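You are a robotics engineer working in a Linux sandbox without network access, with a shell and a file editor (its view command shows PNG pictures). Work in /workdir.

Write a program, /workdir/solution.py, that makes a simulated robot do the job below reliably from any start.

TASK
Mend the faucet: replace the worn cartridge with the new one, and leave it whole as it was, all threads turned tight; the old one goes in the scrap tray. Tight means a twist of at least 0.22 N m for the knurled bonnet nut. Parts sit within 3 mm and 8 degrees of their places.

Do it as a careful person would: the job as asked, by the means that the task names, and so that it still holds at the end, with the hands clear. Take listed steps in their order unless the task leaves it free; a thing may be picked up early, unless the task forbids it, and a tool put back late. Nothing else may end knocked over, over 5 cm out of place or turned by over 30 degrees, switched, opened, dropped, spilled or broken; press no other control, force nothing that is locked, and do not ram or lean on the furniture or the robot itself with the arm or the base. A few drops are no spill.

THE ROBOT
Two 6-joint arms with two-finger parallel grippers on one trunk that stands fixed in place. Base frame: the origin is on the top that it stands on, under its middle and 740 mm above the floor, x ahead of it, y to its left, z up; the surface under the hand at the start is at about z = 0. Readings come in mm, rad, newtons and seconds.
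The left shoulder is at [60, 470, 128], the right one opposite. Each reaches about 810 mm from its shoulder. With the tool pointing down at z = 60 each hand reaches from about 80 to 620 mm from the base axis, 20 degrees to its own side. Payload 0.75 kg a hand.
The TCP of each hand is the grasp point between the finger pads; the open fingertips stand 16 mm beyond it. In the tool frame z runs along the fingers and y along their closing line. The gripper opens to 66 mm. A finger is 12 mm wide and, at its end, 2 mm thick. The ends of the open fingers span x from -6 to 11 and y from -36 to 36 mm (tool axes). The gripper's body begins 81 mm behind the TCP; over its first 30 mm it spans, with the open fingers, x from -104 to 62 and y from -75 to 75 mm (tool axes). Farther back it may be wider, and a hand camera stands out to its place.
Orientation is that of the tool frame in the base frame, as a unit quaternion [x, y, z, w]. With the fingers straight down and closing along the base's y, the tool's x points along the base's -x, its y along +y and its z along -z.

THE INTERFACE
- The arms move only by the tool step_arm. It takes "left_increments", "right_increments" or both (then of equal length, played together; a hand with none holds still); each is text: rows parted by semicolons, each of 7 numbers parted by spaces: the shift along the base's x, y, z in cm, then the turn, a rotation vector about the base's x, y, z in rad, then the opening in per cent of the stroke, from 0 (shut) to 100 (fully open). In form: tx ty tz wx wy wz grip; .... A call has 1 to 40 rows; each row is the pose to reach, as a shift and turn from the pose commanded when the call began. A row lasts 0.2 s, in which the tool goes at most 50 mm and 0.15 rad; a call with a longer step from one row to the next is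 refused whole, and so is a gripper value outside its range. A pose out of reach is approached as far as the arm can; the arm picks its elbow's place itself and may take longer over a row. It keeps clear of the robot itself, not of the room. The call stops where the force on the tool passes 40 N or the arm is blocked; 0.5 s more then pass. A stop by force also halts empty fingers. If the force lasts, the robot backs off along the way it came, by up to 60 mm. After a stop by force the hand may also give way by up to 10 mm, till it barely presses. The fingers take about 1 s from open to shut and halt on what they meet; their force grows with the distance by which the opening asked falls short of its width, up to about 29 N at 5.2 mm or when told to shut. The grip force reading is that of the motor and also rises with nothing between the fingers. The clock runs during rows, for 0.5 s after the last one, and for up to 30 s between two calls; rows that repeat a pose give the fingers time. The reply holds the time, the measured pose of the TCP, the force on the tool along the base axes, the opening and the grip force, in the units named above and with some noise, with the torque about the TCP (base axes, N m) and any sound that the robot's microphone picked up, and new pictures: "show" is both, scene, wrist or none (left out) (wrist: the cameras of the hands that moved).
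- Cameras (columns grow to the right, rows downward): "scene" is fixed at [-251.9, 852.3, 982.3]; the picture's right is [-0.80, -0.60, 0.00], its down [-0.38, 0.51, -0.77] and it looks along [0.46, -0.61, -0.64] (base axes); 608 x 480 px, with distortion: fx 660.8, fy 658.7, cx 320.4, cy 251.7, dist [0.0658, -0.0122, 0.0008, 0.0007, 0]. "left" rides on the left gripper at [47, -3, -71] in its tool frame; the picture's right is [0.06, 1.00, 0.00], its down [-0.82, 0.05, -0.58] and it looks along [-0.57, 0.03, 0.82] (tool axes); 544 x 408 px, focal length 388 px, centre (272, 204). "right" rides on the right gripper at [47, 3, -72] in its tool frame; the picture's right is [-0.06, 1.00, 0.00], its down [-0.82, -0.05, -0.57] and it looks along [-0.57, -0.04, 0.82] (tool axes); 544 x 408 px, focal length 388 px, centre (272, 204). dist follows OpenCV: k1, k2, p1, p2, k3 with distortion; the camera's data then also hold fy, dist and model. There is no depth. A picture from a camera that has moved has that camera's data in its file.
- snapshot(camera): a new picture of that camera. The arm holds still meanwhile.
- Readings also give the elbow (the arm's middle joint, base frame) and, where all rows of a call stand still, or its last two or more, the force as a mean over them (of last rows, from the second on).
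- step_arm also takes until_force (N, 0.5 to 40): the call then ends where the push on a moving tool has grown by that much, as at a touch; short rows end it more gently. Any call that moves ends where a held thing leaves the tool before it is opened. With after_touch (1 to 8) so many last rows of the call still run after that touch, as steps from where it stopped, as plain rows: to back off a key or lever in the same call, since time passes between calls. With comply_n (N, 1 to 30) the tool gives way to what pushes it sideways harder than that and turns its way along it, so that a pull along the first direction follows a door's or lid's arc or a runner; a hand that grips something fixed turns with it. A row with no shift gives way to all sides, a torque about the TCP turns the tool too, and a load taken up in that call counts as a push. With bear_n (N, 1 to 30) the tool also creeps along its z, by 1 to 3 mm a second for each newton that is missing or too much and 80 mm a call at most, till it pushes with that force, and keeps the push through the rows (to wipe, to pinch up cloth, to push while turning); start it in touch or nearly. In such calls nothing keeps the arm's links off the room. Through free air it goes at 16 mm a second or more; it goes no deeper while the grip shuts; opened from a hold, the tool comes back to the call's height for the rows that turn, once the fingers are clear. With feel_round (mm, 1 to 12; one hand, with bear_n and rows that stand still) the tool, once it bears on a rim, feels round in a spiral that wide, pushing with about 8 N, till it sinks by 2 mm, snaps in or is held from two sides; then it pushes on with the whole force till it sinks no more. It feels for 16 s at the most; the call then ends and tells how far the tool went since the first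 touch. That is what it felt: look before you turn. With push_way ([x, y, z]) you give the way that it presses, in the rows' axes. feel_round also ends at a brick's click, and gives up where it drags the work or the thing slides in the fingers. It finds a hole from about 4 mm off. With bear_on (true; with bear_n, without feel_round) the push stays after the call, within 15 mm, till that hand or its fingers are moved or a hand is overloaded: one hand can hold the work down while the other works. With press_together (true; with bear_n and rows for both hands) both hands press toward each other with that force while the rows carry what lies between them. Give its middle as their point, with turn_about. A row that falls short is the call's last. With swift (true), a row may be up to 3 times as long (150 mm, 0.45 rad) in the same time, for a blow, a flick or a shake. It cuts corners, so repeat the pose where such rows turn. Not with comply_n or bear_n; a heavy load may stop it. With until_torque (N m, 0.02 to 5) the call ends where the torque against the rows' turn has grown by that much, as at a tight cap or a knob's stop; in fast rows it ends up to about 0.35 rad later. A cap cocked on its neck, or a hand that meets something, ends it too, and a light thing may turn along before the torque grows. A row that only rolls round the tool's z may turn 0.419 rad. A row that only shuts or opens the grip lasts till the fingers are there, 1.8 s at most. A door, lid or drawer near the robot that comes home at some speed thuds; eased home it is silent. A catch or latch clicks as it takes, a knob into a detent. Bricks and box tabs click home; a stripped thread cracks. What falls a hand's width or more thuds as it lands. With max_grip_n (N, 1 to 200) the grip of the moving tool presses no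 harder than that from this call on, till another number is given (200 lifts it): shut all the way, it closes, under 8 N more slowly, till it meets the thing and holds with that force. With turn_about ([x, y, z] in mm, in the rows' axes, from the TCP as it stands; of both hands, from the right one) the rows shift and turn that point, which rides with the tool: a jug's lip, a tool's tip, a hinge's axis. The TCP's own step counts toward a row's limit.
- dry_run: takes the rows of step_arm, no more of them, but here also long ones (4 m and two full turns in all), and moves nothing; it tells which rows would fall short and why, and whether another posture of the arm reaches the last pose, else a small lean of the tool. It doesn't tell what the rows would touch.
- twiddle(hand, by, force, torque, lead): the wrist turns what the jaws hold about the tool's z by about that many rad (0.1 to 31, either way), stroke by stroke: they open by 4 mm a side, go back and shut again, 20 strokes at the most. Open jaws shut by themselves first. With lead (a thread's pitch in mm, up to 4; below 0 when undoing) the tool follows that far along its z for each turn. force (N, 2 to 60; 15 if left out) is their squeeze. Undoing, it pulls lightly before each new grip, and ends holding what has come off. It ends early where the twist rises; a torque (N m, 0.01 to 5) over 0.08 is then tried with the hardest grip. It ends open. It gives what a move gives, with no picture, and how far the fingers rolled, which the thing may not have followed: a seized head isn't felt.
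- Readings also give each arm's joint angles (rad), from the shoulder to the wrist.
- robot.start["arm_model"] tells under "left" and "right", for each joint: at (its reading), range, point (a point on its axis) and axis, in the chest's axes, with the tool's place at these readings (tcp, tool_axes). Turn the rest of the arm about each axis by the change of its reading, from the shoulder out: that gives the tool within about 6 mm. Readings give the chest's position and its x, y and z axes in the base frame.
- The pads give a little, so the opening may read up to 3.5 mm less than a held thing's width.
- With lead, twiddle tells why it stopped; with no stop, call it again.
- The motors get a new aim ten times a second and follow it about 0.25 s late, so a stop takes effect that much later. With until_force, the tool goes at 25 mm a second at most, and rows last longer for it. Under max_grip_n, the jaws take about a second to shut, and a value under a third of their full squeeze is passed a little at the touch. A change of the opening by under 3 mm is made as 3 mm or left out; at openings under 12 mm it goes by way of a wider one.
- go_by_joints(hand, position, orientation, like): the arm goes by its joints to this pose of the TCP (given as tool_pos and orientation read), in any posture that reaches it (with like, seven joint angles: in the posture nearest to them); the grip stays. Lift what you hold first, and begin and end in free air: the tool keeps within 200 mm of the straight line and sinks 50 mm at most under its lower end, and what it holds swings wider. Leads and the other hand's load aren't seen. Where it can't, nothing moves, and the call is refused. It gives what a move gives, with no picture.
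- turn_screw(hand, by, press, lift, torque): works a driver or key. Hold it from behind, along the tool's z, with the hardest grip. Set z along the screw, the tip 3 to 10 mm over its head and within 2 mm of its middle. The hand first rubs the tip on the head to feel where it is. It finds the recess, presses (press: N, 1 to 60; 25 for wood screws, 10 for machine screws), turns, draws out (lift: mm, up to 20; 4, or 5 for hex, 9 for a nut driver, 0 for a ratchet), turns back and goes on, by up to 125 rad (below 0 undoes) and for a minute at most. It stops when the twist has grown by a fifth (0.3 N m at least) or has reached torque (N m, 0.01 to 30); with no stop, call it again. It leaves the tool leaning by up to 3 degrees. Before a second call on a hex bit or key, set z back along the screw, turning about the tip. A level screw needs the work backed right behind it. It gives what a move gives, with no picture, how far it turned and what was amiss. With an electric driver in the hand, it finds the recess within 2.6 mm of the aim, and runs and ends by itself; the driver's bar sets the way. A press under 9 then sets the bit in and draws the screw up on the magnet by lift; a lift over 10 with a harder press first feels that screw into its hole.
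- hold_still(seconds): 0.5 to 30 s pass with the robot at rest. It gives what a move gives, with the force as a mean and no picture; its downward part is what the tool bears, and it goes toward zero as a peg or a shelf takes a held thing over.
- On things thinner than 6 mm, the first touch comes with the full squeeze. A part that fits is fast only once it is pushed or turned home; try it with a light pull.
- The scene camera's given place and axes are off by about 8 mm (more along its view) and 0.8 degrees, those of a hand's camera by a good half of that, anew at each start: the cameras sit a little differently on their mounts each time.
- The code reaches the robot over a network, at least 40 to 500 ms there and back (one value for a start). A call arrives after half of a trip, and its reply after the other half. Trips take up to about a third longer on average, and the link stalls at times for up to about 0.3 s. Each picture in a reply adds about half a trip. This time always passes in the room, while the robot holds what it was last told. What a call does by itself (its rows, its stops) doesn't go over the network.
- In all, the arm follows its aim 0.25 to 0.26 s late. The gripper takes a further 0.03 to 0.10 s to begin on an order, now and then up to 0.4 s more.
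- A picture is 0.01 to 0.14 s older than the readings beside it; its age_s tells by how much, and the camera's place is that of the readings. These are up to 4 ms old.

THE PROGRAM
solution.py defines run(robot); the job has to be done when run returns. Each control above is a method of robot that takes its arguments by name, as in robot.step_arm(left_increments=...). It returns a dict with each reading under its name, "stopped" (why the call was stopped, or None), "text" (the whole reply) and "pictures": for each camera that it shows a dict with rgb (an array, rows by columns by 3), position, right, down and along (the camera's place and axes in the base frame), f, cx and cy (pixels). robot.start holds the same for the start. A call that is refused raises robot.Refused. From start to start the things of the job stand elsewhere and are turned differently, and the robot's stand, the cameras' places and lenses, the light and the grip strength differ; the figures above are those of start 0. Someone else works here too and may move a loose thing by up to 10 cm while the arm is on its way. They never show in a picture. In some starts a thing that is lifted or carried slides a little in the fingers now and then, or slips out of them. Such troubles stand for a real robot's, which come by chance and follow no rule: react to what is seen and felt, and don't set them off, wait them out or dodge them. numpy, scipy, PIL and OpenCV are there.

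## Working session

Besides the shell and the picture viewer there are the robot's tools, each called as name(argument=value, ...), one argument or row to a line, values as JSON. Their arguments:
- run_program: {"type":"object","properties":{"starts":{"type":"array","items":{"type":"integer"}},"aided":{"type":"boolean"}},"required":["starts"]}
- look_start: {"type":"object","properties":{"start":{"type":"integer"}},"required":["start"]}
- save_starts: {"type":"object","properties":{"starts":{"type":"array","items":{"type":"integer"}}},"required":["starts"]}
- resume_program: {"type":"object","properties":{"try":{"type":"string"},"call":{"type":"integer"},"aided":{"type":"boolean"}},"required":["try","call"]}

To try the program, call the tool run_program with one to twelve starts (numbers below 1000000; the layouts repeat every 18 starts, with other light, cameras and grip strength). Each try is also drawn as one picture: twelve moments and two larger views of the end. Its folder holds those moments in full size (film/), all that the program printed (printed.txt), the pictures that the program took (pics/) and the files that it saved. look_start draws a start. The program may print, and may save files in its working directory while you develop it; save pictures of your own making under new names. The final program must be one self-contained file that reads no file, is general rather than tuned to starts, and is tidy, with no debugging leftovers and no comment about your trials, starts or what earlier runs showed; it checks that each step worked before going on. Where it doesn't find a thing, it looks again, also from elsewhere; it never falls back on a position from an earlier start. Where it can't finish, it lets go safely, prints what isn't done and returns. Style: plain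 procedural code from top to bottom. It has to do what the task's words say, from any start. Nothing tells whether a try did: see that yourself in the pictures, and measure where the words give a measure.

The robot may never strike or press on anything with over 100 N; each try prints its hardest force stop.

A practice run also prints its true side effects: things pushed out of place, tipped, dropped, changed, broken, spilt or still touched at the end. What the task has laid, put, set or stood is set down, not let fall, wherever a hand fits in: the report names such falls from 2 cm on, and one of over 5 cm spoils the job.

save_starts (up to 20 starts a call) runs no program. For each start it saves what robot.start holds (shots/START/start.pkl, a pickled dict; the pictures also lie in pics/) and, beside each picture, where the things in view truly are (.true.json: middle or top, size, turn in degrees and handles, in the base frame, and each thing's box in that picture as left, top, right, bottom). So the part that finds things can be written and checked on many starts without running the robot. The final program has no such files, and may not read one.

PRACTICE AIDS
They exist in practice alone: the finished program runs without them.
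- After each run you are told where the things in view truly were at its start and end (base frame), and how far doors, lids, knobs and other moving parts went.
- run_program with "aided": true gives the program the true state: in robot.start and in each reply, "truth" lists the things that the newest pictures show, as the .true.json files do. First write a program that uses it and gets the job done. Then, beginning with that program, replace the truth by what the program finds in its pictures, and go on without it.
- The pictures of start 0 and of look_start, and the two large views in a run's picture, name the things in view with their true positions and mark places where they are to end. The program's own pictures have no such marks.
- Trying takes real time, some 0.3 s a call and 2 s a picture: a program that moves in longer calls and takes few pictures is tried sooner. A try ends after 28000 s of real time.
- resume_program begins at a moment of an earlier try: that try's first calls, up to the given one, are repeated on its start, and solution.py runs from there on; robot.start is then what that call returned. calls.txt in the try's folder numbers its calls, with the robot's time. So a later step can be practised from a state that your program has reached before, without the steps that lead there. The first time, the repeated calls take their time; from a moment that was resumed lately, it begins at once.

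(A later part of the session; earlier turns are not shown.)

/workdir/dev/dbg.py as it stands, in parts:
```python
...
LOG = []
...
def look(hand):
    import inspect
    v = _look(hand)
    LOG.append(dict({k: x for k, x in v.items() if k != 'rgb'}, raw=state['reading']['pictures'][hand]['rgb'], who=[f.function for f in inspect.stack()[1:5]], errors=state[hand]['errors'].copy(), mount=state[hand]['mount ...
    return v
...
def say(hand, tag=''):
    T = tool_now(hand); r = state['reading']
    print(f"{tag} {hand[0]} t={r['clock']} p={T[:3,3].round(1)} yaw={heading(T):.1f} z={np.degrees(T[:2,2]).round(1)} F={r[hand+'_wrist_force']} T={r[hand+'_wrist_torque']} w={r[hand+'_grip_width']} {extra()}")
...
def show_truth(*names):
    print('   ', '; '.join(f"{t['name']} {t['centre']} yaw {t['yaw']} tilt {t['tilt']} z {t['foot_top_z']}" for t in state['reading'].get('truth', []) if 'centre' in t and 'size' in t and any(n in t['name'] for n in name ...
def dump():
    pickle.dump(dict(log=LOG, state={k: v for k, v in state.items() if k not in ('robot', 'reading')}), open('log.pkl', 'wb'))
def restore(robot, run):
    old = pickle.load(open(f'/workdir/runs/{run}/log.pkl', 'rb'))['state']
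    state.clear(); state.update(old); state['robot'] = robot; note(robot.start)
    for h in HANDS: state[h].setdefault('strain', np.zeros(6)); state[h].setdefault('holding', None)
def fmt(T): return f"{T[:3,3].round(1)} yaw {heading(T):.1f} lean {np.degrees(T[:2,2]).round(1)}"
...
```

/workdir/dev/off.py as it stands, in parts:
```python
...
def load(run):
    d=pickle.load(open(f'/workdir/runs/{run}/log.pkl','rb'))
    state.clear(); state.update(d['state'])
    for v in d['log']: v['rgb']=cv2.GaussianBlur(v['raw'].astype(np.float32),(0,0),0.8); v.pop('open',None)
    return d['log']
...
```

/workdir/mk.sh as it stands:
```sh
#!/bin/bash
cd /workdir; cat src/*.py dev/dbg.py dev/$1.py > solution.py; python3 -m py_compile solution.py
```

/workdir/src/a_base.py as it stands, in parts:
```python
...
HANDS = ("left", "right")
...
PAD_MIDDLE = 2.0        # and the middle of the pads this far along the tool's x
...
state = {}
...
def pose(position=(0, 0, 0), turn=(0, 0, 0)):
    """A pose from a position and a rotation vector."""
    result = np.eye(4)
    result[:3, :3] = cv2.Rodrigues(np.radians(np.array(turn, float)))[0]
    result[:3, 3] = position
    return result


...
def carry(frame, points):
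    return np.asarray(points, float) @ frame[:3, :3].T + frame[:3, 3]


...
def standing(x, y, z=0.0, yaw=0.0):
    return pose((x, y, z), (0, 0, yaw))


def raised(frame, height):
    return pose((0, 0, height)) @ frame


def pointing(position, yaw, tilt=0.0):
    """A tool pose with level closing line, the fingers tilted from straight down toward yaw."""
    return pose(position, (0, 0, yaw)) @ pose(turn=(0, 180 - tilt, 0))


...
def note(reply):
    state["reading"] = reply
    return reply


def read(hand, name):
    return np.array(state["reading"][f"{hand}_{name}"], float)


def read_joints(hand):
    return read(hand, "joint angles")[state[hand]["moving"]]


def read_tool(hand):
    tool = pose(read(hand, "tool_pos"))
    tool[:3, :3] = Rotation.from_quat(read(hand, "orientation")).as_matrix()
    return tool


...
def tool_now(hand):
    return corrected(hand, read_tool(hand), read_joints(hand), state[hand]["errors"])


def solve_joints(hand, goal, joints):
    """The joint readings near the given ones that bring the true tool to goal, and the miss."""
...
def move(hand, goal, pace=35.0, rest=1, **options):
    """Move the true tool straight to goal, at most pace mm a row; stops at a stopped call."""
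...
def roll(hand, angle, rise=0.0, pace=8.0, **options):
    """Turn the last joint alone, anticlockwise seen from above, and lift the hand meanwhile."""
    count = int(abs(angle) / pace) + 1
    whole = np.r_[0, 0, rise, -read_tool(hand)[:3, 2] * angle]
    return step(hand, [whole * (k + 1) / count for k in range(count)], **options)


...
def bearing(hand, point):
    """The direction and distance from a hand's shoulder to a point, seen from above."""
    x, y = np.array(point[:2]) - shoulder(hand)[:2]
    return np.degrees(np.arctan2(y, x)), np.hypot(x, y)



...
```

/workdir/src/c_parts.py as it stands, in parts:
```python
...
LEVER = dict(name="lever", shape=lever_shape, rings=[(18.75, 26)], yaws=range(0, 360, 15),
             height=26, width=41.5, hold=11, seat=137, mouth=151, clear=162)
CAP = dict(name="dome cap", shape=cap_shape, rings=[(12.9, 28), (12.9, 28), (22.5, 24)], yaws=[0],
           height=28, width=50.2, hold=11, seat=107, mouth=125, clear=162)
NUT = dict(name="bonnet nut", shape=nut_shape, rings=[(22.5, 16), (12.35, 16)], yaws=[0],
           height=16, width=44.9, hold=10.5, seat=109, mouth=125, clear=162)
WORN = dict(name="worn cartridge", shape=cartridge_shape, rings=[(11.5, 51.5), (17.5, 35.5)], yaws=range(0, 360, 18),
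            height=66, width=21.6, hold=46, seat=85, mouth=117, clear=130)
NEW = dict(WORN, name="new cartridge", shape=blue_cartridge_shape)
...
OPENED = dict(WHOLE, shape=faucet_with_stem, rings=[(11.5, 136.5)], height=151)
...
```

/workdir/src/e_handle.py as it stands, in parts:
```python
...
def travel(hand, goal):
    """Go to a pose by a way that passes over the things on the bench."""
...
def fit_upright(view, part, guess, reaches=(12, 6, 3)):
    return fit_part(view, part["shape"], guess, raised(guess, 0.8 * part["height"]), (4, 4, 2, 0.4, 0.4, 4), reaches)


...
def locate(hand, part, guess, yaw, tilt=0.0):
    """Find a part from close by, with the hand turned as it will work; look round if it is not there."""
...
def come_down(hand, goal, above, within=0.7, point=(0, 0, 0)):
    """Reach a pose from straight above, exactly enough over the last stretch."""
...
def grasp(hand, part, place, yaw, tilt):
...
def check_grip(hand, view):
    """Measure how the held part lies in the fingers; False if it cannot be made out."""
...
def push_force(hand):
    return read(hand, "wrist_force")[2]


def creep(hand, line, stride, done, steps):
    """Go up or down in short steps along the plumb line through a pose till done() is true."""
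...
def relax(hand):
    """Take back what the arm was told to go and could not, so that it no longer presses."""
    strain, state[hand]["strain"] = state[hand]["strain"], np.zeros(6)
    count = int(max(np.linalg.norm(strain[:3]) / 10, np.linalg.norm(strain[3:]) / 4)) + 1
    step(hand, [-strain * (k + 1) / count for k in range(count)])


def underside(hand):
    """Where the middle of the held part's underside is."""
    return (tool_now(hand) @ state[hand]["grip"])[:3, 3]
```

```bash
cd /workdir; cat src/d_calib.py src/e_handle.py; cat dev/dbg.py; cat dev/e13.py
```

```text
# ---------------------------------------------------------------- finding the faucet, calibrating

def lever_guesses(view, height):
    """Poses of a lever standing at this height that would explain a pair of red and blue dots."""
    level = height + LEVER_DOTS[0, 2]
    reds, blues = [patches(colour(view["rgb"]) * open_area(view), 0.22) for colour in (redness, blueness)]
    guesses = []
    for red in on_level(view, reds[reds[:, 2] < 900, :2], level):
        for blue in on_level(view, blues[blues[:, 2] < 900, :2], level):
            gap = blue - red
            if 6.5 < np.linalg.norm(gap) < 9.8:
                yaw = np.degrees(np.arctan2(gap[1], gap[0]))
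                guesses.append(standing(*(red + gap / 2)[:2], height, yaw) @ pose((0, -LEVER_DOTS[0, 1], 0)))
    return guesses


def park(hand):
    move(hand, pointing((190, SIDE[hand] * 340, 290), -SIDE[hand] * 45))


def calibrate_mount(hand, views):
    """Place the camera on its mount by the open fingers, which all these views show alike."""
    arm = state[hand]
    mounts = [inverse(view["tool"]) @ view["given"] for view in views]
    arm["mount"] = pose(np.mean([m[:3, 3] for m in mounts], 0), np.mean([turn_of(m) for m in mounts], 0))
    blend = dict(views[0], rgb=np.max([view["rgb"] for view in views], 0) / 2
                 + np.mean([view["rgb"] for view in views], 0) / 2)
    sight = blend, fingers(np.mean([view["width"] for view in views]))
    arm["errors"], _ = fit([sight], lambda errors: [inverse(mount(hand, errors))],
                           arm["errors"], ERROR_SPREAD, (40, 20, 8, 3))
    for view in views:
        view.pop("open", None)
    return sight


def spot_faucet(view):
    """The whole faucet's pose if this view shows it, for a hand that may not be calibrated."""
    best, most = None, 0.55
    for lever in lever_guesses(view, LEVER["seat"])[:6]:
        for yaw in (0, -7, 7):
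            guess = raised(lever, -LEVER["seat"]) @ pose(turn=(0, 0, yaw))
            found, agreeing = fit_part(view, whole_faucet, guess, raised(guess, 163), (8, 8, 10, 3, 3, 6), (30, 16, 8, 3))
            if agreeing > most and slant(found) < 10:
                best, most = found, agreeing
    return best


def find_faucet():
    for x, y, yaw in ((220, 240, -60), (280, 160, -70), (170, 160, -50), (200, 260, -20)):
        for hand in HANDS:
            move(hand, pointing((x, SIDE[hand] * y, 290), SIDE[hand] * yaw))
            view = look(hand)
            calibrate_mount(hand, [view])
            faucet = spot_faucet(view)
            park(hand)
            if faucet is not None:
                top = carry(faucet, (0, 0, LEVER["seat"]))
                return standing(top[0], top[1], 0, heading(faucet))
    raise Trouble("the faucet was not found")


def viewpoint(hand, target, yaw, tilt, distance):
    """The tool pose from which the camera has a point in the clear part of its picture."""
    in_tool = carry(state[hand]["mount"], np.array([0, -0.1, 1]) * distance)
    tool = pointing((0, 0, 0), yaw, tilt)
    return pose(np.array(target) - carry(tool, in_tool)) @ tool


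def calibrate(hand, faucet):
    """Look at the faucet from several sides, fit the arm's errors and return the faucet's pose."""
    arm = state[hand]
    outward = bearing(hand, faucet[:2, 3])[0]
    views = []
    wishes = [(0, -15, 290), (0, 0, 230), (-90, 0, 220), (-45, 0, 220), (45, 0, 220), (90, 0, 220),
              (135, 0, 220), (0, 25, 220), (-30, 15, 260), (30, 15, 260), (0, 35, 260), (0, -5, 330)]
    for swing, tilt, distance in wishes:
        for extra in (0, 8, 16):
            goal = viewpoint(hand, carry(faucet, (0, -10, 95)), outward + SIDE[hand] * swing, tilt + extra, distance)
            goal[2, 3] = max(goal[2, 3], 205)
            if route_leeway(hand, [goal]) > 0:
                move(hand, goal)
                views.append(look(hand))
                break
        if len(views) == 8:
            break
    if len(views) < 3:
        raise Trouble(f"the {hand} hand cannot get near the faucet")
    finger_sight = calibrate_mount(hand, views)
    founds = [spot_faucet(view) for view in views]
    seen = [None if found is None else inverse(camera_of(view)) @ found for view, found in zip(views, founds)]
    if sum(found is not None for found in seen) < 3:
        raise Trouble(f"the {hand} hand does not see the faucet")

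    def placed(values):
        return pose((*values[-3:-1], 0)) @ faucet @ pose(turn=(0, 0, values[-1]))

    def frames(values):
        in_cameras = [inverse(camera_of(view, values[:-3])) @ placed(values) for view in views]
        return in_cameras + [inverse(mount(hand, values[:-3]))]

    def disagreement(values):
        marks = np.vstack([np.c_[SLAB, np.full(4, SLAB_TOP)], (0, 0, 163), (0, 0, 163)])
        gaps = [project(view, frame, marks) - project(view, found, marks)
                for view, found, frame in zip(views, seen, frames(values)) if found is not None]
        return np.r_[np.ravel(gaps) / 2, (values[8:11] - arm["errors"][8:11]) * 2, values / spread]

    spread = np.r_[ERROR_SPREAD, 100, 100, 30]
    values = least_squares(disagreement, np.r_[arm["errors"], 0, 0, 0], loss="soft_l1", x_scale=spread, max_nfev=20).x
    sights = [(view, whole_faucet) for view in views] + [finger_sight]
    values, agreeing = fit(sights, frames, values, spread, (10, 5, 3))
    arm["errors"] = values[:-3]
    print(hand, len(views), agreeing, values.round(2))
    return placed(values)


# ---------------------------------------------------------------- finding and handling parts

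class Slipped(Trouble):
    """The hand has lost a part, or has not got it."""


def travel(hand, goal):
    """Go to a pose by a way that passes over the things on the bench."""
    start = tool_now(hand)
    line = np.linspace(start[:2, 3], goal[:2, 3], 20)
    height = 205 if np.linalg.norm(line - state[hand]["faucet"][:2, 3], axis=1).min() < 200 else 135
    if np.linalg.norm(line[-1] - line[0]) > 45:
        for end in (start, goal):
            if end[2, 3] < height - 8:
                move(hand, within_reach(hand, raised(end, height - end[2, 3])), rest=0)
                check_hold(hand)
    move(hand, within_reach(hand, goal))
    check_hold(hand)


def check_hold(hand):
    part = state[hand].get("holding")
    if part and read(hand, "grip_width") < part["width"] - 6:
        state[hand]["holding"] = None
        raise Slipped(f"the {part['name']} slipped out of the {hand} hand")


def fit_upright(view, part, guess, reaches=(12, 6, 3)):
    return fit_part(view, part["shape"], guess, raised(guess, 0.8 * part["height"]), (4, 4, 2, 0.4, 0.4, 4), reaches)


def recognise(view, part, guess):
    """The pose of an upright part at or near guess, or None."""
    best, share = fit_upright(view, part, guess)
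    if share < 0.75:
        for place in ring_places(view, part["rings"], guess[:3, 3]):
            for yaw in part["yaws"]:
                found, agreeing = fit_upright(view, part, standing(*place, heading(guess) + yaw), (8, 4, 3))
                if agreeing > share:
                    best, share = found, agreeing
            if share > 0.75:
                break
    if share > 0.6 and abs(best[2, 3] - guess[2, 3]) < 5:
        top = carry(best, (0, 0, 0.8 * part["height"]))
        return standing(top[0], top[1], best[2, 3], heading(best))
    return None


def look_at(hand, target, yaw, tilt, distance, floor):
    goal = viewpoint(hand, target, yaw, tilt, distance)
    for _ in range(3):
        goal = within_reach(hand, raised(goal, max(floor - goal[2, 3], 0)))
        goal = pose(target - carry(goal @ state[hand]["mount"], np.array([0, -0.1, 1]) * distance)) @ goal
    travel(hand, raised(goal, max(floor - goal[2, 3], 0)))
    return look(hand)


def locate(hand, part, guess, yaw, tilt=0.0):
    """Find a part from close by, with the hand turned as it will work; look round if it is not there."""
    around = [(0, 0, 0)] + [carry(standing(0, 0, 0, yaw + turn), (90, 0, 0)) for turn in (180, 90, -90, 0)]
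    floor = guess[2, 3] + part["height"] + 30
    for shift, distance in [((0, 0, 0), 150)] + [(shift, 230) for shift in around]:
        top = carry(guess, (0, 0, 0.8 * part["height"]))
        found = recognise(look_at(hand, top + shift, yaw, tilt, distance, floor), part, guess)
        if found is not None and (distance > 150 or np.linalg.norm((found - guess)[:2, 3]) > 20):
            top = carry(found, (0, 0, 0.8 * part["height"]))
            found = recognise(look_at(hand, top, yaw, tilt, 150, floor), part, found)
        if found is not None:
            return found
    raise Trouble(f"the {part['name']} was not found")


def grasp_pose(part, place, yaw, tilt):
    """The tool's pose for holding a part that stands at place."""
    return pointing(carry(place, (0, 0, part["hold"] + tilt / 20)), yaw, tilt) @ pose((-PAD_MIDDLE, 0, -8))


def tilt_for(hand, part, yaw):
    """The least tilt of the grasp with which the hand can lift the part out of its place."""
    place = raised(state[hand]["faucet"], part["mouth"] + 8)
    return next((tilt for tilt in range(0, 46, 2) if stretch(hand, grasp_pose(part, place, yaw, tilt)) <= REACH), None)


def come_down(hand, goal, above, within=0.7, point=(0, 0, 0)):
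    """Reach a pose from straight above, exactly enough over the last stretch."""
    travel(hand, raised(goal, above + 20))
    over = within_reach(hand, raised(goal, above))
    move(hand, over, rest=0)
    settle(hand, over, 1.5, point)
    if above:
        move(hand, goal, pace=12, rest=0)
    return settle(hand, goal, within, point)


def grasp(hand, part, place, yaw, tilt):
    goal = grasp_pose(part, place, yaw, tilt)
    come_down(hand, goal, part["height"] + 8 - part["hold"] + 8)
    set_grip(hand, 0, max_grip_n=200)
    if abs(read(hand, "grip_width") - part["width"]) > 3:
        release(hand, 40)
        raise Slipped(f"the {hand} hand did not get hold of the {part['name']}")
    state[hand].update(holding=part, grip=inverse(tool_now(hand)) @ place, tilt=tilt)


def release(hand, rise):
    set_grip(hand, FULL_OPENING)
    state[hand]["holding"] = None
    move(hand, within_reach(hand, raised(tool_now(hand), rise)), pace=15)


def check_grip(hand, view):
    """Measure how the held part lies in the fingers; False if it cannot be made out."""
    arm, tool = state[hand], tool_of(view)
    part = arm["holding"]
    pivot = tool @ pose((PAD_MIDDLE, 0, 8), (0, arm["tilt"], 0))
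    best, share = None, 0
    for slide, swing in [(0, 0), (3, 0), (0, 7), (0, -7), (6, 0), (-3, 0), (3, 12), (3, -12), (9, 0)]:
        for twist in (0, -9, 9) if len(part["yaws"]) > 1 else (0,):
            guess = pivot @ pose((0, 0, slide), (0, swing, twist)) @ inverse(pivot) @ tool @ arm["grip"]
            found, agreeing = fit_part(view, part["shape"], guess, pivot, (3, 0.7, 3, 0.5, 3, 8), (14, 8, 4, 3, 3))
            if agreeing > share:
                best, share = found, agreeing
        if share > 0.7:
            break
    if share > 0.45:
        arm["grip"] = inverse(tool) @ best
    print('   grip', round(share, 2), (inverse(tool) @ best)[:3, 3], fmt(pose(turn=(0, 180, 0)) @ inverse(tool) @ best)[-32:])
    return share > 0.45


def push_force(hand):
    return read(hand, "wrist_force")[2]


def creep(hand, line, stride, done, steps):
    """Go up or down in short steps along the plumb line through a pose till done() is true."""
    point = state[hand]["grip"][:3, 3]
    for _ in range(steps):
        tool = tool_now(hand)
        aside = (carry(line, point) - carry(tool, point))[:2]
        aside *= 0.6 * max(0, 1 - 0.6 / max(np.linalg.norm(aside), 0.01))
        row = np.r_[aside, stride, 0.4 * gap_to(hand, line)[1]]
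        step(hand, [row] * 3)
        state[hand]["strain"] += row + np.r_[gap_to(hand, tool)]
        check_hold(hand)
        if done():
            return True
    return False


def relax(hand):
    """Take back what the arm was told to go and could not, so that it no longer presses."""
    strain, state[hand]["strain"] = state[hand]["strain"], np.zeros(6)
    count = int(max(np.linalg.norm(strain[:3]) / 10, np.linalg.norm(strain[3:]) / 4)) + 1
    step(hand, [-strain * (k + 1) / count for k in range(count)])


def underside(hand):
    """Where the middle of the held part's underside is."""
    return (tool_now(hand) @ state[hand]["grip"])[:3, 3]



# ================= development only
import pickle, time
np.set_printoptions(precision=2, suppress=True, linewidth=170)
LOG = []
_look = look
def look(hand):
    import inspect
    v = _look(hand)
    LOG.append(dict({k: x for k, x in v.items() if k != 'rgb'}, raw=state['reading']['pictures'][hand]['rgb'], who=[f.function for f in inspect.stack()[1:5]], errors=state[hand]['errors'].copy(), mount=state[hand]['mount'].copy(), truth=state['reading'].get('truth'), clock=state['reading']['clock'], call=NCALL[0]))
    return v
NCALL = [0]
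VERBOSE = [False]
_step = step
def step(hand, rows, **o):
    r = _step(hand, rows, **o); NCALL[0] += 1
    if VERBOSE[0] or r['stopped'] or 'heard' in r['text'] or 'reach' in r['text']: say(hand, f'#{NCALL[0]}')
    return r
def extra():
    known = ('clock', 'left_', 'right_', 'chest', 'left joints', 'right joints', 'pictures')
    return ' | '.join(l[:150] for l in state['reading']['text'].split('\n') if not l.startswith(known))
def say(hand, tag=''):
    T = tool_now(hand); r = state['reading']
    print(f"{tag} {hand[0]} t={r['clock']} p={T[:3,3].round(1)} yaw={heading(T):.1f} z={np.degrees(T[:2,2]).round(1)} F={r[hand+'_wrist_force']} T={r[hand+'_wrist_torque']} w={r[hand+'_grip_width']} {extra()}")
def truth(name):
    for t in state['reading'].get('truth', []):
        if t['name'] == name and 'centre' in t: return t
def show_truth(*names):
    print('   ', '; '.join(f"{t['name']} {t['centre']} yaw {t['yaw']} tilt {t['tilt']} z {t['foot_top_z']}" for t in state['reading'].get('truth', []) if 'centre' in t and 'size' in t and any(n in t['name'] for n in names) and 'leaflet' not in t['name']))
def dump():
    pickle.dump(dict(log=LOG, state={k: v for k, v in state.items() if k not in ('robot', 'reading')}), open('log.pkl', 'wb'))
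def restore(robot, run):
    old = pickle.load(open(f'/workdir/runs/{run}/log.pkl', 'rb'))['state']
    state.clear(); state.update(old); state['robot'] = robot; note(robot.start)
    for h in HANDS: state[h].setdefault('strain', np.zeros(6)); state[h].setdefault('holding', None)
def fmt(T): return f"{T[:3,3].round(1)} yaw {heading(T):.1f} lean {np.degrees(T[:2,2]).round(1)}"
def tour(hand, target, yaws, tilts, dist, floor):
    for yaw, tilt in zip(yaws, tilts):
        g = viewpoint(hand, target, yaw, tilt, dist)
        g[2, 3] = max(g[2, 3], floor)
        if route_leeway(hand, [g]) > 0:
            move(hand, g); look(hand)
        else: print('skip', yaw, tilt)
def down(hand, goal, clear):
    move(hand, raised(goal, clear + 25))
    move(hand, raised(goal, clear), rest=0); settle(hand, raised(goal, clear), 1.5)
    move(hand, goal, pace=15, rest=0); settle(hand, goal)
def run(robot):
    restore(robot, '016_start4')
    hand = 'left'; arm = state[hand]
    o = bearing(hand, arm['faucet'][:2, 3])[0]
    try:
        F = arm['faucet'] = locate(hand, EMPTY, arm['faucet'], o); print(fmt(F))
        C = standing(324, 361, 3, -139)
        yaw = o + heading(C) - heading(F)
        C = locate(hand, NEW, C, yaw); print(fmt(C))
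        grasp(hand, NEW, C, yaw, 0); say(hand, 'gripped')
        move(hand, raised(tool_now(hand), 25), pace=8); check_grip(hand, look(hand))
        goal = raised(F, NEW['mouth'] + 2) @ inverse(arm['grip'])
        travel(hand, raised(goal, 30)); v = look(hand); check_grip(hand, v)
        G, share = fit_upright(v, EMPTY, F); print(fmt(G), share); show_truth('faucet', 'new')
        goal = raised(F, NEW['mouth'] + 2) @ inverse(arm['grip'])
        print(come_down(hand, goal, 6, 0.4, arm['grip'][:3, 3])); look(hand); show_truth('faucet', 'new')
        def done():
            say(hand, str(underside(hand).round(1)))
            return push_force(hand) > 30
        creep(hand, goal, -3, done, 30)
        check_grip(hand, look(hand)); show_truth('faucet', 'new')
        print(arm['strain']); relax(hand); say(hand)
        release(hand, 40); say(hand); look(hand); show_truth('faucet', 'new')
    finally:
        dump()
```

View /workdir/start0/pics/000_scene.png

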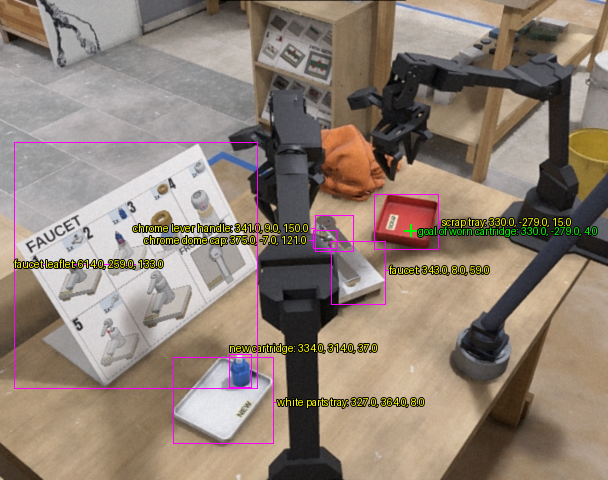

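```bash
cd /workdir; cat dev/off.py dev/t11.py; cat dev/e10.py dev/e11.py; cat shots/0/pics/000_scene.true.json | head -c 5000; ls runs runs/019_start4
```

```text
# offline access to the program's functions and logs
import glob, pickle, sys
exec(''.join(open(f).read() for f in sorted(glob.glob('/workdir/src/*.py'))))
np.set_printoptions(precision=2, suppress=True, linewidth=170)
def fmt(T): return f"{T[:3,3].round(1)} yaw {heading(T):.1f} lean {np.degrees(T[:2,2]).round(1)}"
def load(run):
    d=pickle.load(open(f'/workdir/runs/{run}/log.pkl','rb'))
    state.clear(); state.update(d['state'])
    for v in d['log']: v['rgb']=cv2.GaussianBlur(v['raw'].astype(np.float32),(0,0),0.8); v.pop('open',None)
    return d['log']
def overlay(view,items,s=1.0,reach=3,mask=False,gamma=0.8,crop=None):
    im=(255*(view['raw']/255.)**gamma).astype(np.uint8)
    if mask: im[open_area(view)==0]//=2
    im=cv2.resize(im,None,fx=s,fy=s,interpolation=cv2.INTER_CUBIC)
    def pt(p,col,r=1): 
        if np.abs(p).max()<5000: cv2.circle(im,tuple(int(x*16) for x in (p+.5)*s-.5),int(r*16),col,-1,cv2.LINE_AA,4)
    for shape,T in items:
        o,d=shape(inverse(T)[:3,3])
        for p in project(view,T,o[:,:3]): pt(p,(255,0,255),0.8)
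        for p,_,_ in d: pt(project(view,T,p),(255,255,0),1.5)
        if reach:
            m=measure(view,T,shape,reach)
            for p,e in zip(m[1],misfit(view,T,m)): pt(p,(0,255,0) if abs(e)<1.2 else (255,128,0),0.8)
    if crop: im=im[int(crop[1]*s):int(crop[3]*s),int(crop[0]*s):int(crop[2]*s)]
    return im
def tile(ims,cols,out='/workdir/pics/v.png',labels=None):
    ims=[np.ascontiguousarray(i[::-1,::-1]) for i in ims]
    h=max(i.shape[0] for i in ims);w=max(i.shape[1] for i in ims)
    M=np.zeros((h*((len(ims)+cols-1)//cols),w*cols,3),np.uint8)
    for k,i in enumerate(ims):
        if labels: cv2.putText(i,str(labels[k]),(4,14),cv2.FONT_HERSHEY_SIMPLEX,0.45,(255,255,0),1,cv2.LINE_AA)
        M[(k//cols)*h:(k//cols)*h+i.shape[0],(k%cols)*w:(k%cols)*w+i.shape[1]]=i
    cv2.imwrite(out,M[:,:,::-1])
def plot(panels,cols,w=300,h=240,out='/workdir/pics/v.png'):
    cols_=[(0,0,0),(220,0,0),(0,120,0),(0,0,220),(200,120,0),(150,0,150)]
    M=np.full((h*((len(panels)+cols-1)//cols),w*cols,3),255,np.uint8)
    for k,p in enumerate(panels):
        title,curves=p[0],[np.c_[np.arange(len(c)),c] if np.ndim(c)==1 else np.array(c) for c in p[1:]]
        a=np.vstack(curves);lo,hi=a.min(0),a.max(0)+1e-9
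        o=np.array([(k%cols)*w,(k//cols)*h])
        f=lambda c:(o+[8,h-10]+(c-lo)/(hi-lo)*[w-16,-(h-34)]).astype(np.int32)
        if lo[1]<0<hi[1]: cv2.polylines(M,[f(np.array([[lo[0],0],[hi[0],0]]))],False,(190,190,190))
        for c,col in zip(curves,cols_):
            cv2.polylines(M,[f(c)],False,col,1,cv2.LINE_AA)
            for q in f(c): cv2.circle(M,tuple(int(x) for x in q),2,col,-1)
        cv2.putText(M,f'{title} y {lo[1]:.2f}..{hi[1]:.2f} x {lo[0]:.0f}..{hi[0]:.0f}',tuple(int(x) for x in o+[4,14]),cv2.FONT_HERSHEY_SIMPLEX,0.4,(0,0,0),1,cv2.LINE_AA)
        cv2.rectangle(M,tuple(int(x) for x in o),tuple(int(x) for x in o+[w,h]),(120,120,120))
    cv2.imwrite(out,M[:,:,::-1])
exec(open('/workdir/dev/off.py').read())
L=load(sys.argv[1]); idx=[int(a) for a in sys.argv[3:]] or range(len(L))
print(len(L))
tile([overlay(L[i],[],float(sys.argv[2])) for i in idx],int(1700/(544*float(sys.argv[2]))),labels=list(idx))
def run(robot):
    restore(robot, '013_start4')
    hand = 'left'; F = state[hand]['faucet']
    o = bearing(hand, F[:2, 3])[0]
    try:
        z = 127
        g = pointing(F[:3, 3] + [0, 0, z], o - 150)
        down(hand, g, 30)
        for k in range(9):
            set_grip(hand, 0); say(hand, 'gripped')
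            if k == 0:
                for j in range(8): roll(hand, 3); say(hand)
                roll(hand, 276, 1.25); say(hand)
            else:
                roll(hand, 300, 1.25); say(hand)
            z0 = tool_now(hand)[2, 3]
            step(hand, [[0, 0, 3, 0, 0, 0], [0, 0, 6, 0, 0, 0]]); say(hand, 'pull')
            look(hand); show_truth('nut', 'faucet', 'worn')
            if tool_now(hand)[2, 3] - z0 > 2.5: break
            step(hand, [[0, 0, -6, 0, 0, 0]])
            set_grip(hand, 60)
            z += 1.25
            roll(hand, -300, pace=23); settle(hand, raised(g, z - 127))
        print(read_joints(hand))
    finally:
        dump()
def put_down(hand, spot):
    move(hand, raised(spot, 8), rest=0); settle(hand, raised(spot, 8), 2)
    for k in range(10):
        step(hand, [[0, 0, -2.5, 0, 0, 0]] * 3); say(hand)
        if read(hand, 'wrist_force')[2] > 7: break
    set_grip(hand, 66); move(hand, raised(spot, 70))
def run(robot):
    restore(robot, '015_start4')
    hand = 'left'; F = state[hand]['faucet']
    o = bearing(hand, F[:2, 3])[0]
    try:
        g = pointing(F[:3, 3] + [0, 0, 135], 92)
        move(hand, raised(g, 15), pace=3); say(hand); look(hand); show_truth('nut', 'faucet', 'worn')
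        move(hand, raised(g, 45), pace=5); say(hand); look(hand); show_truth('nut', 'faucet', 'worn')
        g = pointing(F[:3, 3] + [0, 0, 185], o)
        move(hand, g); look(hand)
        spot = pointing((110, 270, 18), -70)
        move(hand, raised(spot, 170)); move(hand, raised(spot, 30)); look(hand)
        put_down(hand, spot); look(hand); show_truth('nut')
        tour(hand, (110, 270, 10), (-70, -20, -100), (0, 0, 20), 170, 70)
        move(hand, raised(spot, 190))
        tour(hand, F[:3, 3] + [0, 0, 125], (o + 90, o + 45, o, o, o - 60), (0, 0, -10, 30, 0), 150, 172)
        g = pointing(F[:3, 3] + [0, 0, 139], o) @ pose((-PAD_MIDDLE, 0, 0))
        down(hand, g, 30); set_grip(hand, 0); say(hand, 'gripped'); look(hand)
        for k in range(6):
            step(hand, [[0, 0, 2, 0, 0, 0], [0, 0, 4, 0, 0, 0]]); say(hand)
        move(hand, raised(g, 45), pace=4); say(hand); look(hand); show_truth('faucet', 'worn')
        move(hand, raised(g, 70)); look(hand)
        spot = pointing((420, 110, 55), o)
        move(hand, raised(spot, 150)); move(hand, raised(spot, 30)); look(hand)
        put_down(hand, spot); look(hand); show_truth('worn')
        move(hand, raised(spot, 130))
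        tour(hand, F[:3, 3] + [0, 0, 110], (o + 90, o + 45, o, o, o - 60), (0, 0, -20, 30, 0), 150, 150)
        move(hand, raised(pointing((300, 300, 200), -40), 0))
        tour(hand, (330, 356, 40), (-140 + 90, -140 + 180, -140 + 135, -100, -50), (0, 0, -20, 0, 25), 160, 95)
        show_truth('')
    finally:
        dump()
{"time_s": 0.0, "things": [{"name": "faucet", "centre": [343.0, 8.0, 59.0], "size": [180.0, 171.0, 117.0], "yaw": -115.0, "tilt": 0, "foot_top_z": [0.0, 117.0], "box": [331, 241, 385, 304]}, {"name": "new cartridge", "centre": [334.0, 314.0, 37.0], "size": [35.0, 38.0, 66.0], "yaw": 119.0, "tilt": 0, "foot_top_z": [4.0, 70.0], "box": [229, 354, 251, 387]}, {"name": "chrome dome cap", "centre": [375.0, -7.0, 121.0], "size": [51.0, 51.0, 28.0], "yaw": -115.0, "tilt": 0, "foot_top_z": [107.0, 135.0], "box": [313, 230, 337, 248]}, {"name": "chrome lever handle", "centre": [341.0, 9.0, 150.0], "size": [44.0, 120.0, 26.0], "yaw": -115.0, "tilt": 0, "foot_top_z": [137.0, 163.0], "box": [315, 215, 353, 251]}, {"name": "scrap tray", "top": [330.0, -279.0, 4.0], "size": [154.0, 124.0], "yaw": -69.0}, {"name": "scrap tray", "centre": [330.0, -279.0, 15.0], "size": [160.0, 130.0, 30.0], "yaw": -69.0, "tilt": 0, "foot_top_z": [0.0, 30.0], "box": [374, 194, 438, 249]}, {"name": "white parts tray", "centre": [327.0, 364.0, 8.0], "size": [150.0, 120.0, 16.0], "yaw": -83.0, "tilt": 0, "foot_top_z": [0.0, 16.0], "box": [173, 357, 273, 443]}, {"name": "faucet leaflet", "centre": [614.0, 259.0, 133.0], "size": [420.0, 193.0, 265.0], "yaw": -91.0, "tilt": 0, "foot_top_z": [0.0, 265.0], "box": [14, 142, 257, 388]}]}runs:
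002_start1
003_start0
004_start4
005_start4
006_start4
007_start10
007_start12
007_start13
008_start0
008_start4
009_start4
010_start4
011_start4
012_start4
013_start4
014_start4
015_start4
016_start4
017_start4
018_start4
019_start4

runs/019_start4:
calls.txt
film
film.png
log.pkl
pics
printed.txt
solution.py
```

```bash
cd /workdir; python3 - <<'E'
import re
s=open('src/e_handle.py').read()
s=s.replace('''@ pose((-PAD_MIDDLE, 0, -8))''','''@ pose((-PAD_MIDDLE * (part is not NUT), 0, -8))''')
open('src/e_handle.py','w').write(s)
E
cat > dev/e14.py <<'E'
def run(robot):
    restore(robot, '019_start4')
    hand = 'left'; arm = state[hand]
    o = bearing(hand, arm['faucet'][:2, 3])[0]
    try:
        F = arm['faucet'] = locate(hand, OPENED, arm['faucet'], o); print(fmt(F))
        N = standing(110, 268, 0, 0)
        yaw = bearing(hand, N[:2, 3])[0]
        N = locate(hand, NUT, N, yaw); print(fmt(N))
        grasp(hand, NUT, N, yaw, 0); say(hand, 'gripped')
        move(hand, raised(tool_now(hand), 25), pace=8); check_grip(hand, look(hand))
        def goal_at(z, yaw):
            t = pointing((0, 0, 0), yaw)
            return pose(F[:3, 3] + (0, 0, z) - carry(t, arm['grip'][:3, 3])) @ t
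        travel(hand, goal_at(170, o)); v = look(hand); check_grip(hand, v)
        G, share = fit_upright(v, OPENED, F); print(fmt(G), share); show_truth('faucet', 'nut')
        goal = goal_at(128, o)
        print(come_down(hand, goal, 14, 0.4, arm['grip'][:3, 3])); look(hand); show_truth('faucet', 'nut')
        def done():
            say(hand, str(underside(hand).round(1)))
            return push_force(hand) > 9
        creep(hand, goal, -2.5, done, 30)
        check_grip(hand, look(hand)); show_truth('faucet', 'nut')
        print(arm['strain'], read_joints(hand))
        for k in range(4):
            roll(hand, -40, -0.17, until_torque=0.2); say(hand, str(underside(hand).round(1)))
        look(hand); show_truth('faucet', 'nut')
    finally:
        dump()
E
./mk.sh e14
```

```text
(no output)
```

resume_program(
  try="019_start4",
  call=357,
  aided=true,
)

```text
start 4: the program crashed; ended at 759 s after 47 calls; force stops 0; side effects: wj bonnet is still touched; picture: runs/020_start4/film.png
truly, at the start (base frame, mm): faucet middle [277.0, 62.0, 59.0], turned -56.0 degrees; new cartridge middle [330.0, 356.0, 37.0], turned -140.0 degrees; chrome dome cap middle [306.0, 81.0, 121.0], turned -56.0 degrees; chrome lever handle middle [274.0, 60.0, 150.0], turned -56.0 degrees; white parts tray middle [311.0, 322.0, 8.0], turned -114.0 degrees; faucet leaflet middle [593.0, 187.0, 133.0], turned -98.0 degrees; scrap tray middle [332.0, -322.0, 15.0], turned -101.0 degrees
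truly, at the end (base frame, mm): faucet middle [276.0, 64.0, 59.0], turned -55.0 degrees; new cartridge middle [304.0, 84.0, 118.0], turned -54.0 degrees; knurled bonnet nut middle [305.0, 85.0, 121.0], turned -6.0 degrees; chrome dome cap middle [361.0, 194.0, 14.0], turned -39.0 degrees; chrome lever handle middle [165.0, 198.0, 13.0], turned -101.0 degrees; worn cartridge middle [421.0, 106.0, 33.0], turned -67.0 degrees; scrap tray top [332.0, -322.0, 4.0], turned -101.0 degrees; white parts tray middle [311.0, 322.0, 8.0], turned -114.0 degrees; faucet leaflet middle [593.0, 187.0, 133.0], turned -98.0 degrees; scrap tray middle [332.0, -322.0, 15.0], turned -101.0 degrees
91.1 126. ] l t=737.3 p=[305.3  90.8 142.5] yaw=-56.8 z=[ 0.2 -0. ] F=[1.4, -1.6, 1.8] T=[0.09, 0.05, 0.0] w=45.4 
[305.   90.9 124.6] l t=738.9 p=[304.9  90.6 141.1] yaw=-56.9 z=[0.2 0.1] F=[1.1, -1.2, 2.8] T=[0.05, 0.05, 0.04] w=45.4 
[304.5  91.4 121.8] l t=740.4 p=[304.4  91.1 138.3] yaw=-57.0 z=[0.2 0.1] F=[1.9, -2.5, 2.0] T=[0.07, 0.05, 0.06] w=45.4 
[303.2  91.2 119.3] l t=742.0 p=[303.3  90.9 135.8] yaw=-57.0 z=[-0.1  0. ] F=[1.4, -1.9, 2.1] T=[0.1, 0.05, 0.11] w=45.4 
[302.8  91.5 117.1] l t=743.5 p=[302.8  91.2 133.6] yaw=-57.2 z=[-0.1  0. ] F=[1.0, -3.0, 7.2] T=[0.1, 0.01, 0.13] w=45.4 
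[302.9  91.4 117.1] l t=745.1 p=[302.9  91.2 133.6] yaw=-57.2 z=[-0.  -0.3] F=[1.7, -2.4, 8.6] T=[0.21, -0.03, 0.14] w=45.4 
[303.   91.3 117. ] l t=746.6 p=[302.9  91.2 133.5] yaw=-57.3 z=[ 0.1 -0.4] F=[-0.9, 1.0, 11.0] T=[0.29, -0.09, 0.14] w=45.4 
   grip 0.85 [ 0.32  0.13 16.41] 1 -16.4] yaw 80.0 lean [1.  0.3]
    faucet [276.0, 64.0, 59.0] yaw -55.0 tilt 0 z [0.0, 117.0]; knurled bonnet nut [304.0, 84.0, 125.0] yaw 154.0 tilt 0 z [117.0, 133.0]
[-1.08  0.34 -7.65  0.56  0.55 -0.64] [ 1.    0.34  1.43  0.04  1.34 -0.04]
[303.9  91.5 113.6] l t=750.4 p=[303.7  91.3 130. ] yaw=-97.1 z=[-0.  -0.3] F=[-0.9, 3.3, 3.9] T=[-0.09, -0.11, 0.14] w=45.4 
[303.5  91.6 113.5] l t=752.6 p=[303.3  91.6 129.9] yaw=-137.5 z=[-0.3 -0.3] F=[-2.4, 4.6, 3.3] T=[-0.28, -0.37, 0.15] w=45.4 
[303.2  91.8 113.5] l t=754.8 p=[303.   92.  129.9] yaw=-177.3 z=[-0.8 -0.1] F=[-1.2, 3.4, 0.6] T=[-0.06, -0.24, 0.11] w=45.4 
[303.2  92.1 113.3] l t=756.9 p=[303.3  92.4 129.7] yaw=142.6 z=[-1.   0.2] F=[-1.2, 3.3, 2.7] T=[0.34, -0.45, 0.07] w=45.4 
    faucet [276.0, 64.0, 59.0] yaw -55.0 tilt 0 z [0.0, 117.0]; knurled bonnet nut [305.0, 85.0, 121.0] yaw -6.0 tilt 0 z [113.0, 129.0]
Traceback (most recent call last):
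  File "solution.py", line 1074, in run
    dump()
    ~~~~^^
  File "solution.py", line 1029, in dump
    pickle.dump(dict(log=LOG, state={k: v for k, v in state.items() if k not in ('robot', 'reading')}), open('log.pkl', 'wb'))
    ~~~~~~~~~~~^^^^^^^^^^^^^^^^^^^^^^^^^^^^^^^^^^^^^^^^^^^^^^^^^^^^^^^^^^^^^^^^^^^^^^^^^^^^^^^^^^^^^^^^^^^^^^^^^^^^^^^^^^^^^^^
_pickle.PicklingError: Can't pickle <function nut_shape at 0x7fc21b1a9760>: import of module '<run_path>' failed
```

```bash
cd /workdir; python3 - <<'E'
s=open('dev/dbg.py').read()
old=s[s.index('def dump():'):s.index('def fmt(T)')]
new='''def dump():
    st = {k: v for k, v in state.items() if k not in ('robot', 'reading')}
    for h in HANDS:
        st[h] = dict(st[h])
        if st[h].get('holding'): st[h]['holding'] = st[h]['holding']['name']
    pickle.dump(dict(log=LOG, state=st), open('log.pkl', 'wb'))
def restore(robot, run):
    old = pickle.load(open(f'/workdir/runs/{run}/log.pkl', 'rb'))['state']
    state.clear(); state.update(old); state['robot'] = robot; note(robot.start)
    for h in HANDS:
        state[h].setdefault('strain', np.zeros(6)); state[h].setdefault('holding', None)
        if state[h]['holding']: state[h]['holding'] = {p['name']: p for p in (LEVER, CAP, NUT, WORN, NEW)}[state[h]['holding']]
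'''
open('dev/dbg.py','w').write(s.replace(old,new))
s=open('dev/e14.py').read()
i=s.index('        for k in range(4):'); j=s.index('    finally')
open('dev/e14.py','w').write(s[:i]+s[j:])
E
./mk.sh e14; head -20 runs/020_start4/printed.txt; tail -12 runs/020_start4/calls.txt | cut -c1-200
```

```text
[303.7  91.5  -0.9] yaw -53.8 lean [0. 0.]
[110.  268.1  -0.7] yaw -0.1 lean [0. 0.]
gripped l t=706.1 p=[110.7 268.3  16.7] yaw=-75.9 z=[-0.1  0. ] F=[0.5, -1.5, 5.3] T=[0.23, -0.21, 0.08] w=45.4 
   grip 0.99 [ 0.12  0.13 16.55] 1 -16.6] yaw 79.5 lean [0.7 0.1]
   grip 0.99 [ 0.22  0.14 16.5 ] 1 -16.5] yaw 79.4 lean [0.8 0.1]
[303.5  91.3   0.1] yaw -54.1 lean [0.1 0.2] 0.35365853658536583
    faucet [276.0, 64.0, 59.0] yaw -55.0 tilt 0 z [0.0, 117.0]; knurled bonnet nut [306.0, 84.0, 179.0] yaw 154.0 tilt 1 z [171.0, 188.0]
0.27828008497116724
    faucet [276.0, 64.0, 59.0] yaw -55.0 tilt 0 z [0.0, 117.0]; knurled bonnet nut [305.0, 84.0, 137.0] yaw 154.0 tilt 0 z [129.0, 146.0]
[305.7  90.7 128.7] l t=735.8 p=[305.6  90.5 145.2] yaw=-56.8 z=[ 0.2 -0. ] F=[0.4, -0.9, 1.4] T=[0.03, 0.07, -0.08] w=45.4 
[305.4  91.1 126. ] l t=737.3 p=[305.3  90.8 142.5] yaw=-56.8 z=[ 0.2 -0. ] F=[1.4, -1.6, 1.8] T=[0.09, 0.05, 0.0] w=45.4 
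[305.   90.9 124.6] l t=738.9 p=[304.9  90.6 141.1] yaw=-56.9 z=[0.2 0.1] F=[1.1, -1.2, 2.8] T=[0.05, 0.05, 0.04] w=45.4 
[304.5  91.4 121.8] l t=740.4 p=[304.4  91.1 138.3] yaw=-57.0 z=[0.2 0.1] F=[1.9, -2.5, 2.0] T=[0.07, 0.05, 0.06] w=45.4 
[303.2  91.2 119.3] l t=742.0 p=[303.3  90.9 135.8] yaw=-57.0 z=[-0.1  0. ] F=[1.4, -1.9, 2.1] T=[0.1, 0.05, 0.11] w=45.4 
[302.8  91.5 117.1] l t=743.5 p=[302.8  91.2 133.6] yaw=-57.2 z=[-0.1  0. ] F=[1.0, -3.0, 7.2] T=[0.1, 0.01, 0.13] w=45.4 
[302.9  91.4 117.1] l t=745.1 p=[302.9  91.2 133.6] yaw=-57.2 z=[-0.  -0.3] F=[1.7, -2.4, 8.6] T=[0.21, -0.03, 0.14] w=45.4 
[303.   91.3 117. ] l t=746.6 p=[302.9  91.2 133.5] yaw=-57.3 z=[ 0.1 -0.4] F=[-0.9, 1.0, 11.0] T=[0.29, -0.09, 0.14] w=45.4 
   grip 0.85 [ 0.32  0.13 16.41] 1 -16.4] yaw 80.0 lean [1.  0.3]
    faucet [276.0, 64.0, 59.0] yaw -55.0 tilt 0 z [0.0, 117.0]; knurled bonnet nut [304.0, 84.0, 125.0] yaw 154.0 tilt 0 z [117.0, 133.0]
[-1.08  0.34 -7.65  0.56  0.55 -0.64] [ 1.    0.34  1.43  0.04  1.34 -0.04]
393 738.9 s step_arm
394 740.4 s step_arm
395 742.0 s step_arm
396 743.5 s step_arm
397 745.1 s step_arm
398 746.6 s step_arm
399 748.0 s step_arm
400 750.4 s step_arm
401 752.6 s step_arm
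402 754.8 s step_arm
403 756.9 s step_arm
404 758.3 s step_arm
```

resume_program(
  try="019_start4",
  call=357,
  aided=true,
)

```text
start 4: the program ran to its end; ended at 744 s after 38 calls; force stops 0; side effects: wj bonnet is still touched; picture: runs/021_start4/film.png
truly, at the start (base frame, mm): faucet middle [277.0, 62.0, 59.0], turned -56.0 degrees; new cartridge middle [330.0, 356.0, 37.0], turned -140.0 degrees; chrome dome cap middle [306.0, 81.0, 121.0], turned -56.0 degrees; chrome lever handle middle [274.0, 60.0, 150.0], turned -56.0 degrees; white parts tray middle [311.0, 322.0, 8.0], turned -114.0 degrees; faucet leaflet middle [593.0, 187.0, 133.0], turned -98.0 degrees; scrap tray middle [332.0, -322.0, 15.0], turned -101.0 degrees
truly, at the end (base frame, mm): faucet middle [276.0, 64.0, 59.0], turned -55.0 degrees; new cartridge middle [304.0, 84.0, 118.0], turned -54.0 degrees; knurled bonnet nut middle [305.0, 85.0, 121.0], turned 154.0 degrees; chrome dome cap middle [361.0, 194.0, 14.0], turned -39.0 degrees; chrome lever handle middle [165.0, 198.0, 13.0], turned -101.0 degrees; worn cartridge middle [421.0, 106.0, 33.0], turned -67.0 degrees; scrap tray top [332.0, -322.0, 4.0], turned -101.0 degrees; white parts tray middle [311.0, 322.0, 8.0], turned -114.0 degrees; faucet leaflet middle [593.0, 187.0, 133.0], turned -98.0 degrees; scrap tray middle [332.0, -322.0, 15.0], turned -101.0 degrees
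[303.8  91.3  -0.7] yaw -53.8 lean [0. 0.]
[110.  268.   -0.8] yaw -0.1 lean [0. 0.]
gripped l t=706.0 p=[110.5 268.6  16.6] yaw=-76.3 z=[-0.  -0.1] F=[-0.3, -0.5, 5.3] T=[0.08, 0.2, 0.0] w=45.4 
   grip 1.0 [-0.01  0.15 16.36] 2 -16.4] yaw 80.0 lean [0.7 0.1]
   grip 0.99 [ 0.08  0.17 16.31] 2 -16.3] yaw 80.0 lean [0.8 0.1]
[304.   90.5   0.5] yaw -54.1 lean [-0.2 -0.2] 0.3333333333333333
    faucet [276.0, 64.0, 59.0] yaw -55.0 tilt 0 z [0.0, 117.0]; knurled bonnet nut [307.0, 83.0, 181.0] yaw 155.0 tilt 1 z [173.0, 189.0]
0.35516829381113546
    faucet [276.0, 64.0, 59.0] yaw -55.0 tilt 0 z [0.0, 117.0]; knurled bonnet nut [305.0, 84.0, 135.0] yaw 155.0 tilt 0 z [127.0, 143.0]
[306.3  87.6 125.7] l t=730.0 p=[306.1  87.6 142. ] yaw=-57.4 z=[ 0.2 -0.6] F=[2.5, -1.3, 1.2] T=[0.09, 0.08, -0.09] w=45.4 
[305.9  87.8 125.3] l t=731.6 p=[305.8  87.8 141.6] yaw=-57.3 z=[ 0.1 -0.5] F=[4.7, -4.7, 3.7] T=[-0.06, 0.05, -0.03] w=45.4 
[305.5  88.2 125.3] l t=733.1 p=[305.3  88.2 141.7] yaw=-57.3 z=[ 0.4 -0.7] F=[5.6, -7.5, 7.4] T=[0.12, 0.16, -0.02] w=45.4 
[304.5  89.9 124.4] l t=734.7 p=[304.3  89.9 140.7] yaw=-57.3 z=[ 0.4 -0.7] F=[3.7, -6.2, 8.0] T=[0.16, 0.05, 0.02] w=45.4 
[302.5  93.3 119.5] l t=736.2 p=[302.5  93.1 135.8] yaw=-57.3 z=[-0.2  0.2] F=[1.5, -2.5, 1.7] T=[0.08, 0.02, 0.01] w=45.4 
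[302.5  93.2 119.3] l t=737.8 p=[302.5  93.  135.6] yaw=-57.3 z=[-0.2  0.2] F=[-1.1, 3.5, 5.8] T=[0.0, 0.01, 0.02] w=45.4 
[303.1  92.  118.6] l t=739.3 p=[303.   91.8 135. ] yaw=-57.3 z=[-0.  -0.1] F=[-0.6, 1.3, 6.1] T=[0.02, 0.04, 0.07] w=45.4 
[304.2  91.6 113.4] l t=740.9 p=[304.1  91.3 129.7] yaw=-57.3 z=[-0.1  0.3] F=[1.4, -0.2, 6.3] T=[-0.01, 0.15, 0.06] w=45.4 
[304.2  91.6 113.4] l t=742.4 p=[304.   91.5 129.7] yaw=-57.3 z=[ 0.1 -0. ] F=[0.4, 2.1, 9.9] T=[0.12, 0.26, -0.12] w=45.4 
   grip 0.77 [ 0.14  0.14 16.04] 1 -16. ] yaw 81.0 lean [1.3 0.3]
    faucet [276.0, 64.0, 59.0] yaw -55.0 tilt 0 z [0.0, 117.0]; knurled bonnet nut [305.0, 85.0, 121.0] yaw 154.0 tilt 0 z [113.0, 130.0]
[-1.89  2.94 -9.01  0.92  0.54  0.32] [ 1.    0.34  1.43  0.04  1.34 -0.04]
```

```bash
tail -2 /workdir/runs/021_start4/calls.txt | cut -c1-200
```

```text
394 742.4 s step_arm
395 743.8 s step_arm
```

```bash
cd /workdir; cat >> dev/dbg.py <<'E'
CMD = {}
def track(hand):
    """log per-joint lag from now on"""
    global step
    CMD[hand] = read_tool(hand)
    inner = step
    def step(h, rows, **o):
        r = inner(h, rows, **o)
        if h in CMD:
            row = np.array(rows[-1], float); C = CMD[h].copy()
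            C[:3, :3] = pose(turn=row[3:])[:3, :3] @ C[:3, :3]; C[:3, 3] += row[:3]; CMD[h] = C
            keep = state[h]['errors']; state[h]['errors'] = keep * 0
            qc = solve_joints(h, C, read_joints(h))[0]; qr = solve_joints(h, read_tool(h), read_joints(h))[0]
            state[h]['errors'] = keep
            import inspect
            T = tool_now(h)
            print(f"{inspect.stack()[1].function:8s} n={len(rows):2d} row={row.round(1)} lag={np.degrees(qc - qr).round(2)} q={np.degrees(qr[[0,1,2,4]]).round(2)} p={T[:3,3].round(1)} F={r[h+'_wrist_force']}")
        return r
E
cat > dev/e15.py <<'E'
def run(robot):
    restore(robot, '021_start4')
    hand = 'left'; arm = state[hand]
    F = arm['faucet']; o = bearing(hand, F[:2, 3])[0]
    try:
        relax(hand)
        move(hand, raised(tool_now(hand), 80), pace=8)
        track(hand)
        def goal_at(z, yaw):
            t = pointing((0, 0, 0), yaw)
            return pose(F[:3, 3] + (0, 0, z) - carry(t, arm['grip'][:3, 3])) @ t
        goal = goal_at(158, o); print(goal[:3, 3])
        print(come_down(hand, goal, 14, 0.4, arm['grip'][:3, 3])); look(hand)
        for k in range(3): step(hand, [np.zeros(6)] * 10)
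        creep(hand, goal, -2.5, lambda: False, 4)
        for k in range(4): step(hand, [[0, 0, -2.5, 0, 0, 0]])
        for k in range(8): step(hand, [[0, 0, 2.5, 0, 0, 0]])
        for k in range(8): step(hand, [[0, 0, -2.5, 0, 0, 0]])
    finally:
        dump()
E
./mk.sh e15
```

```text
(no output)
```

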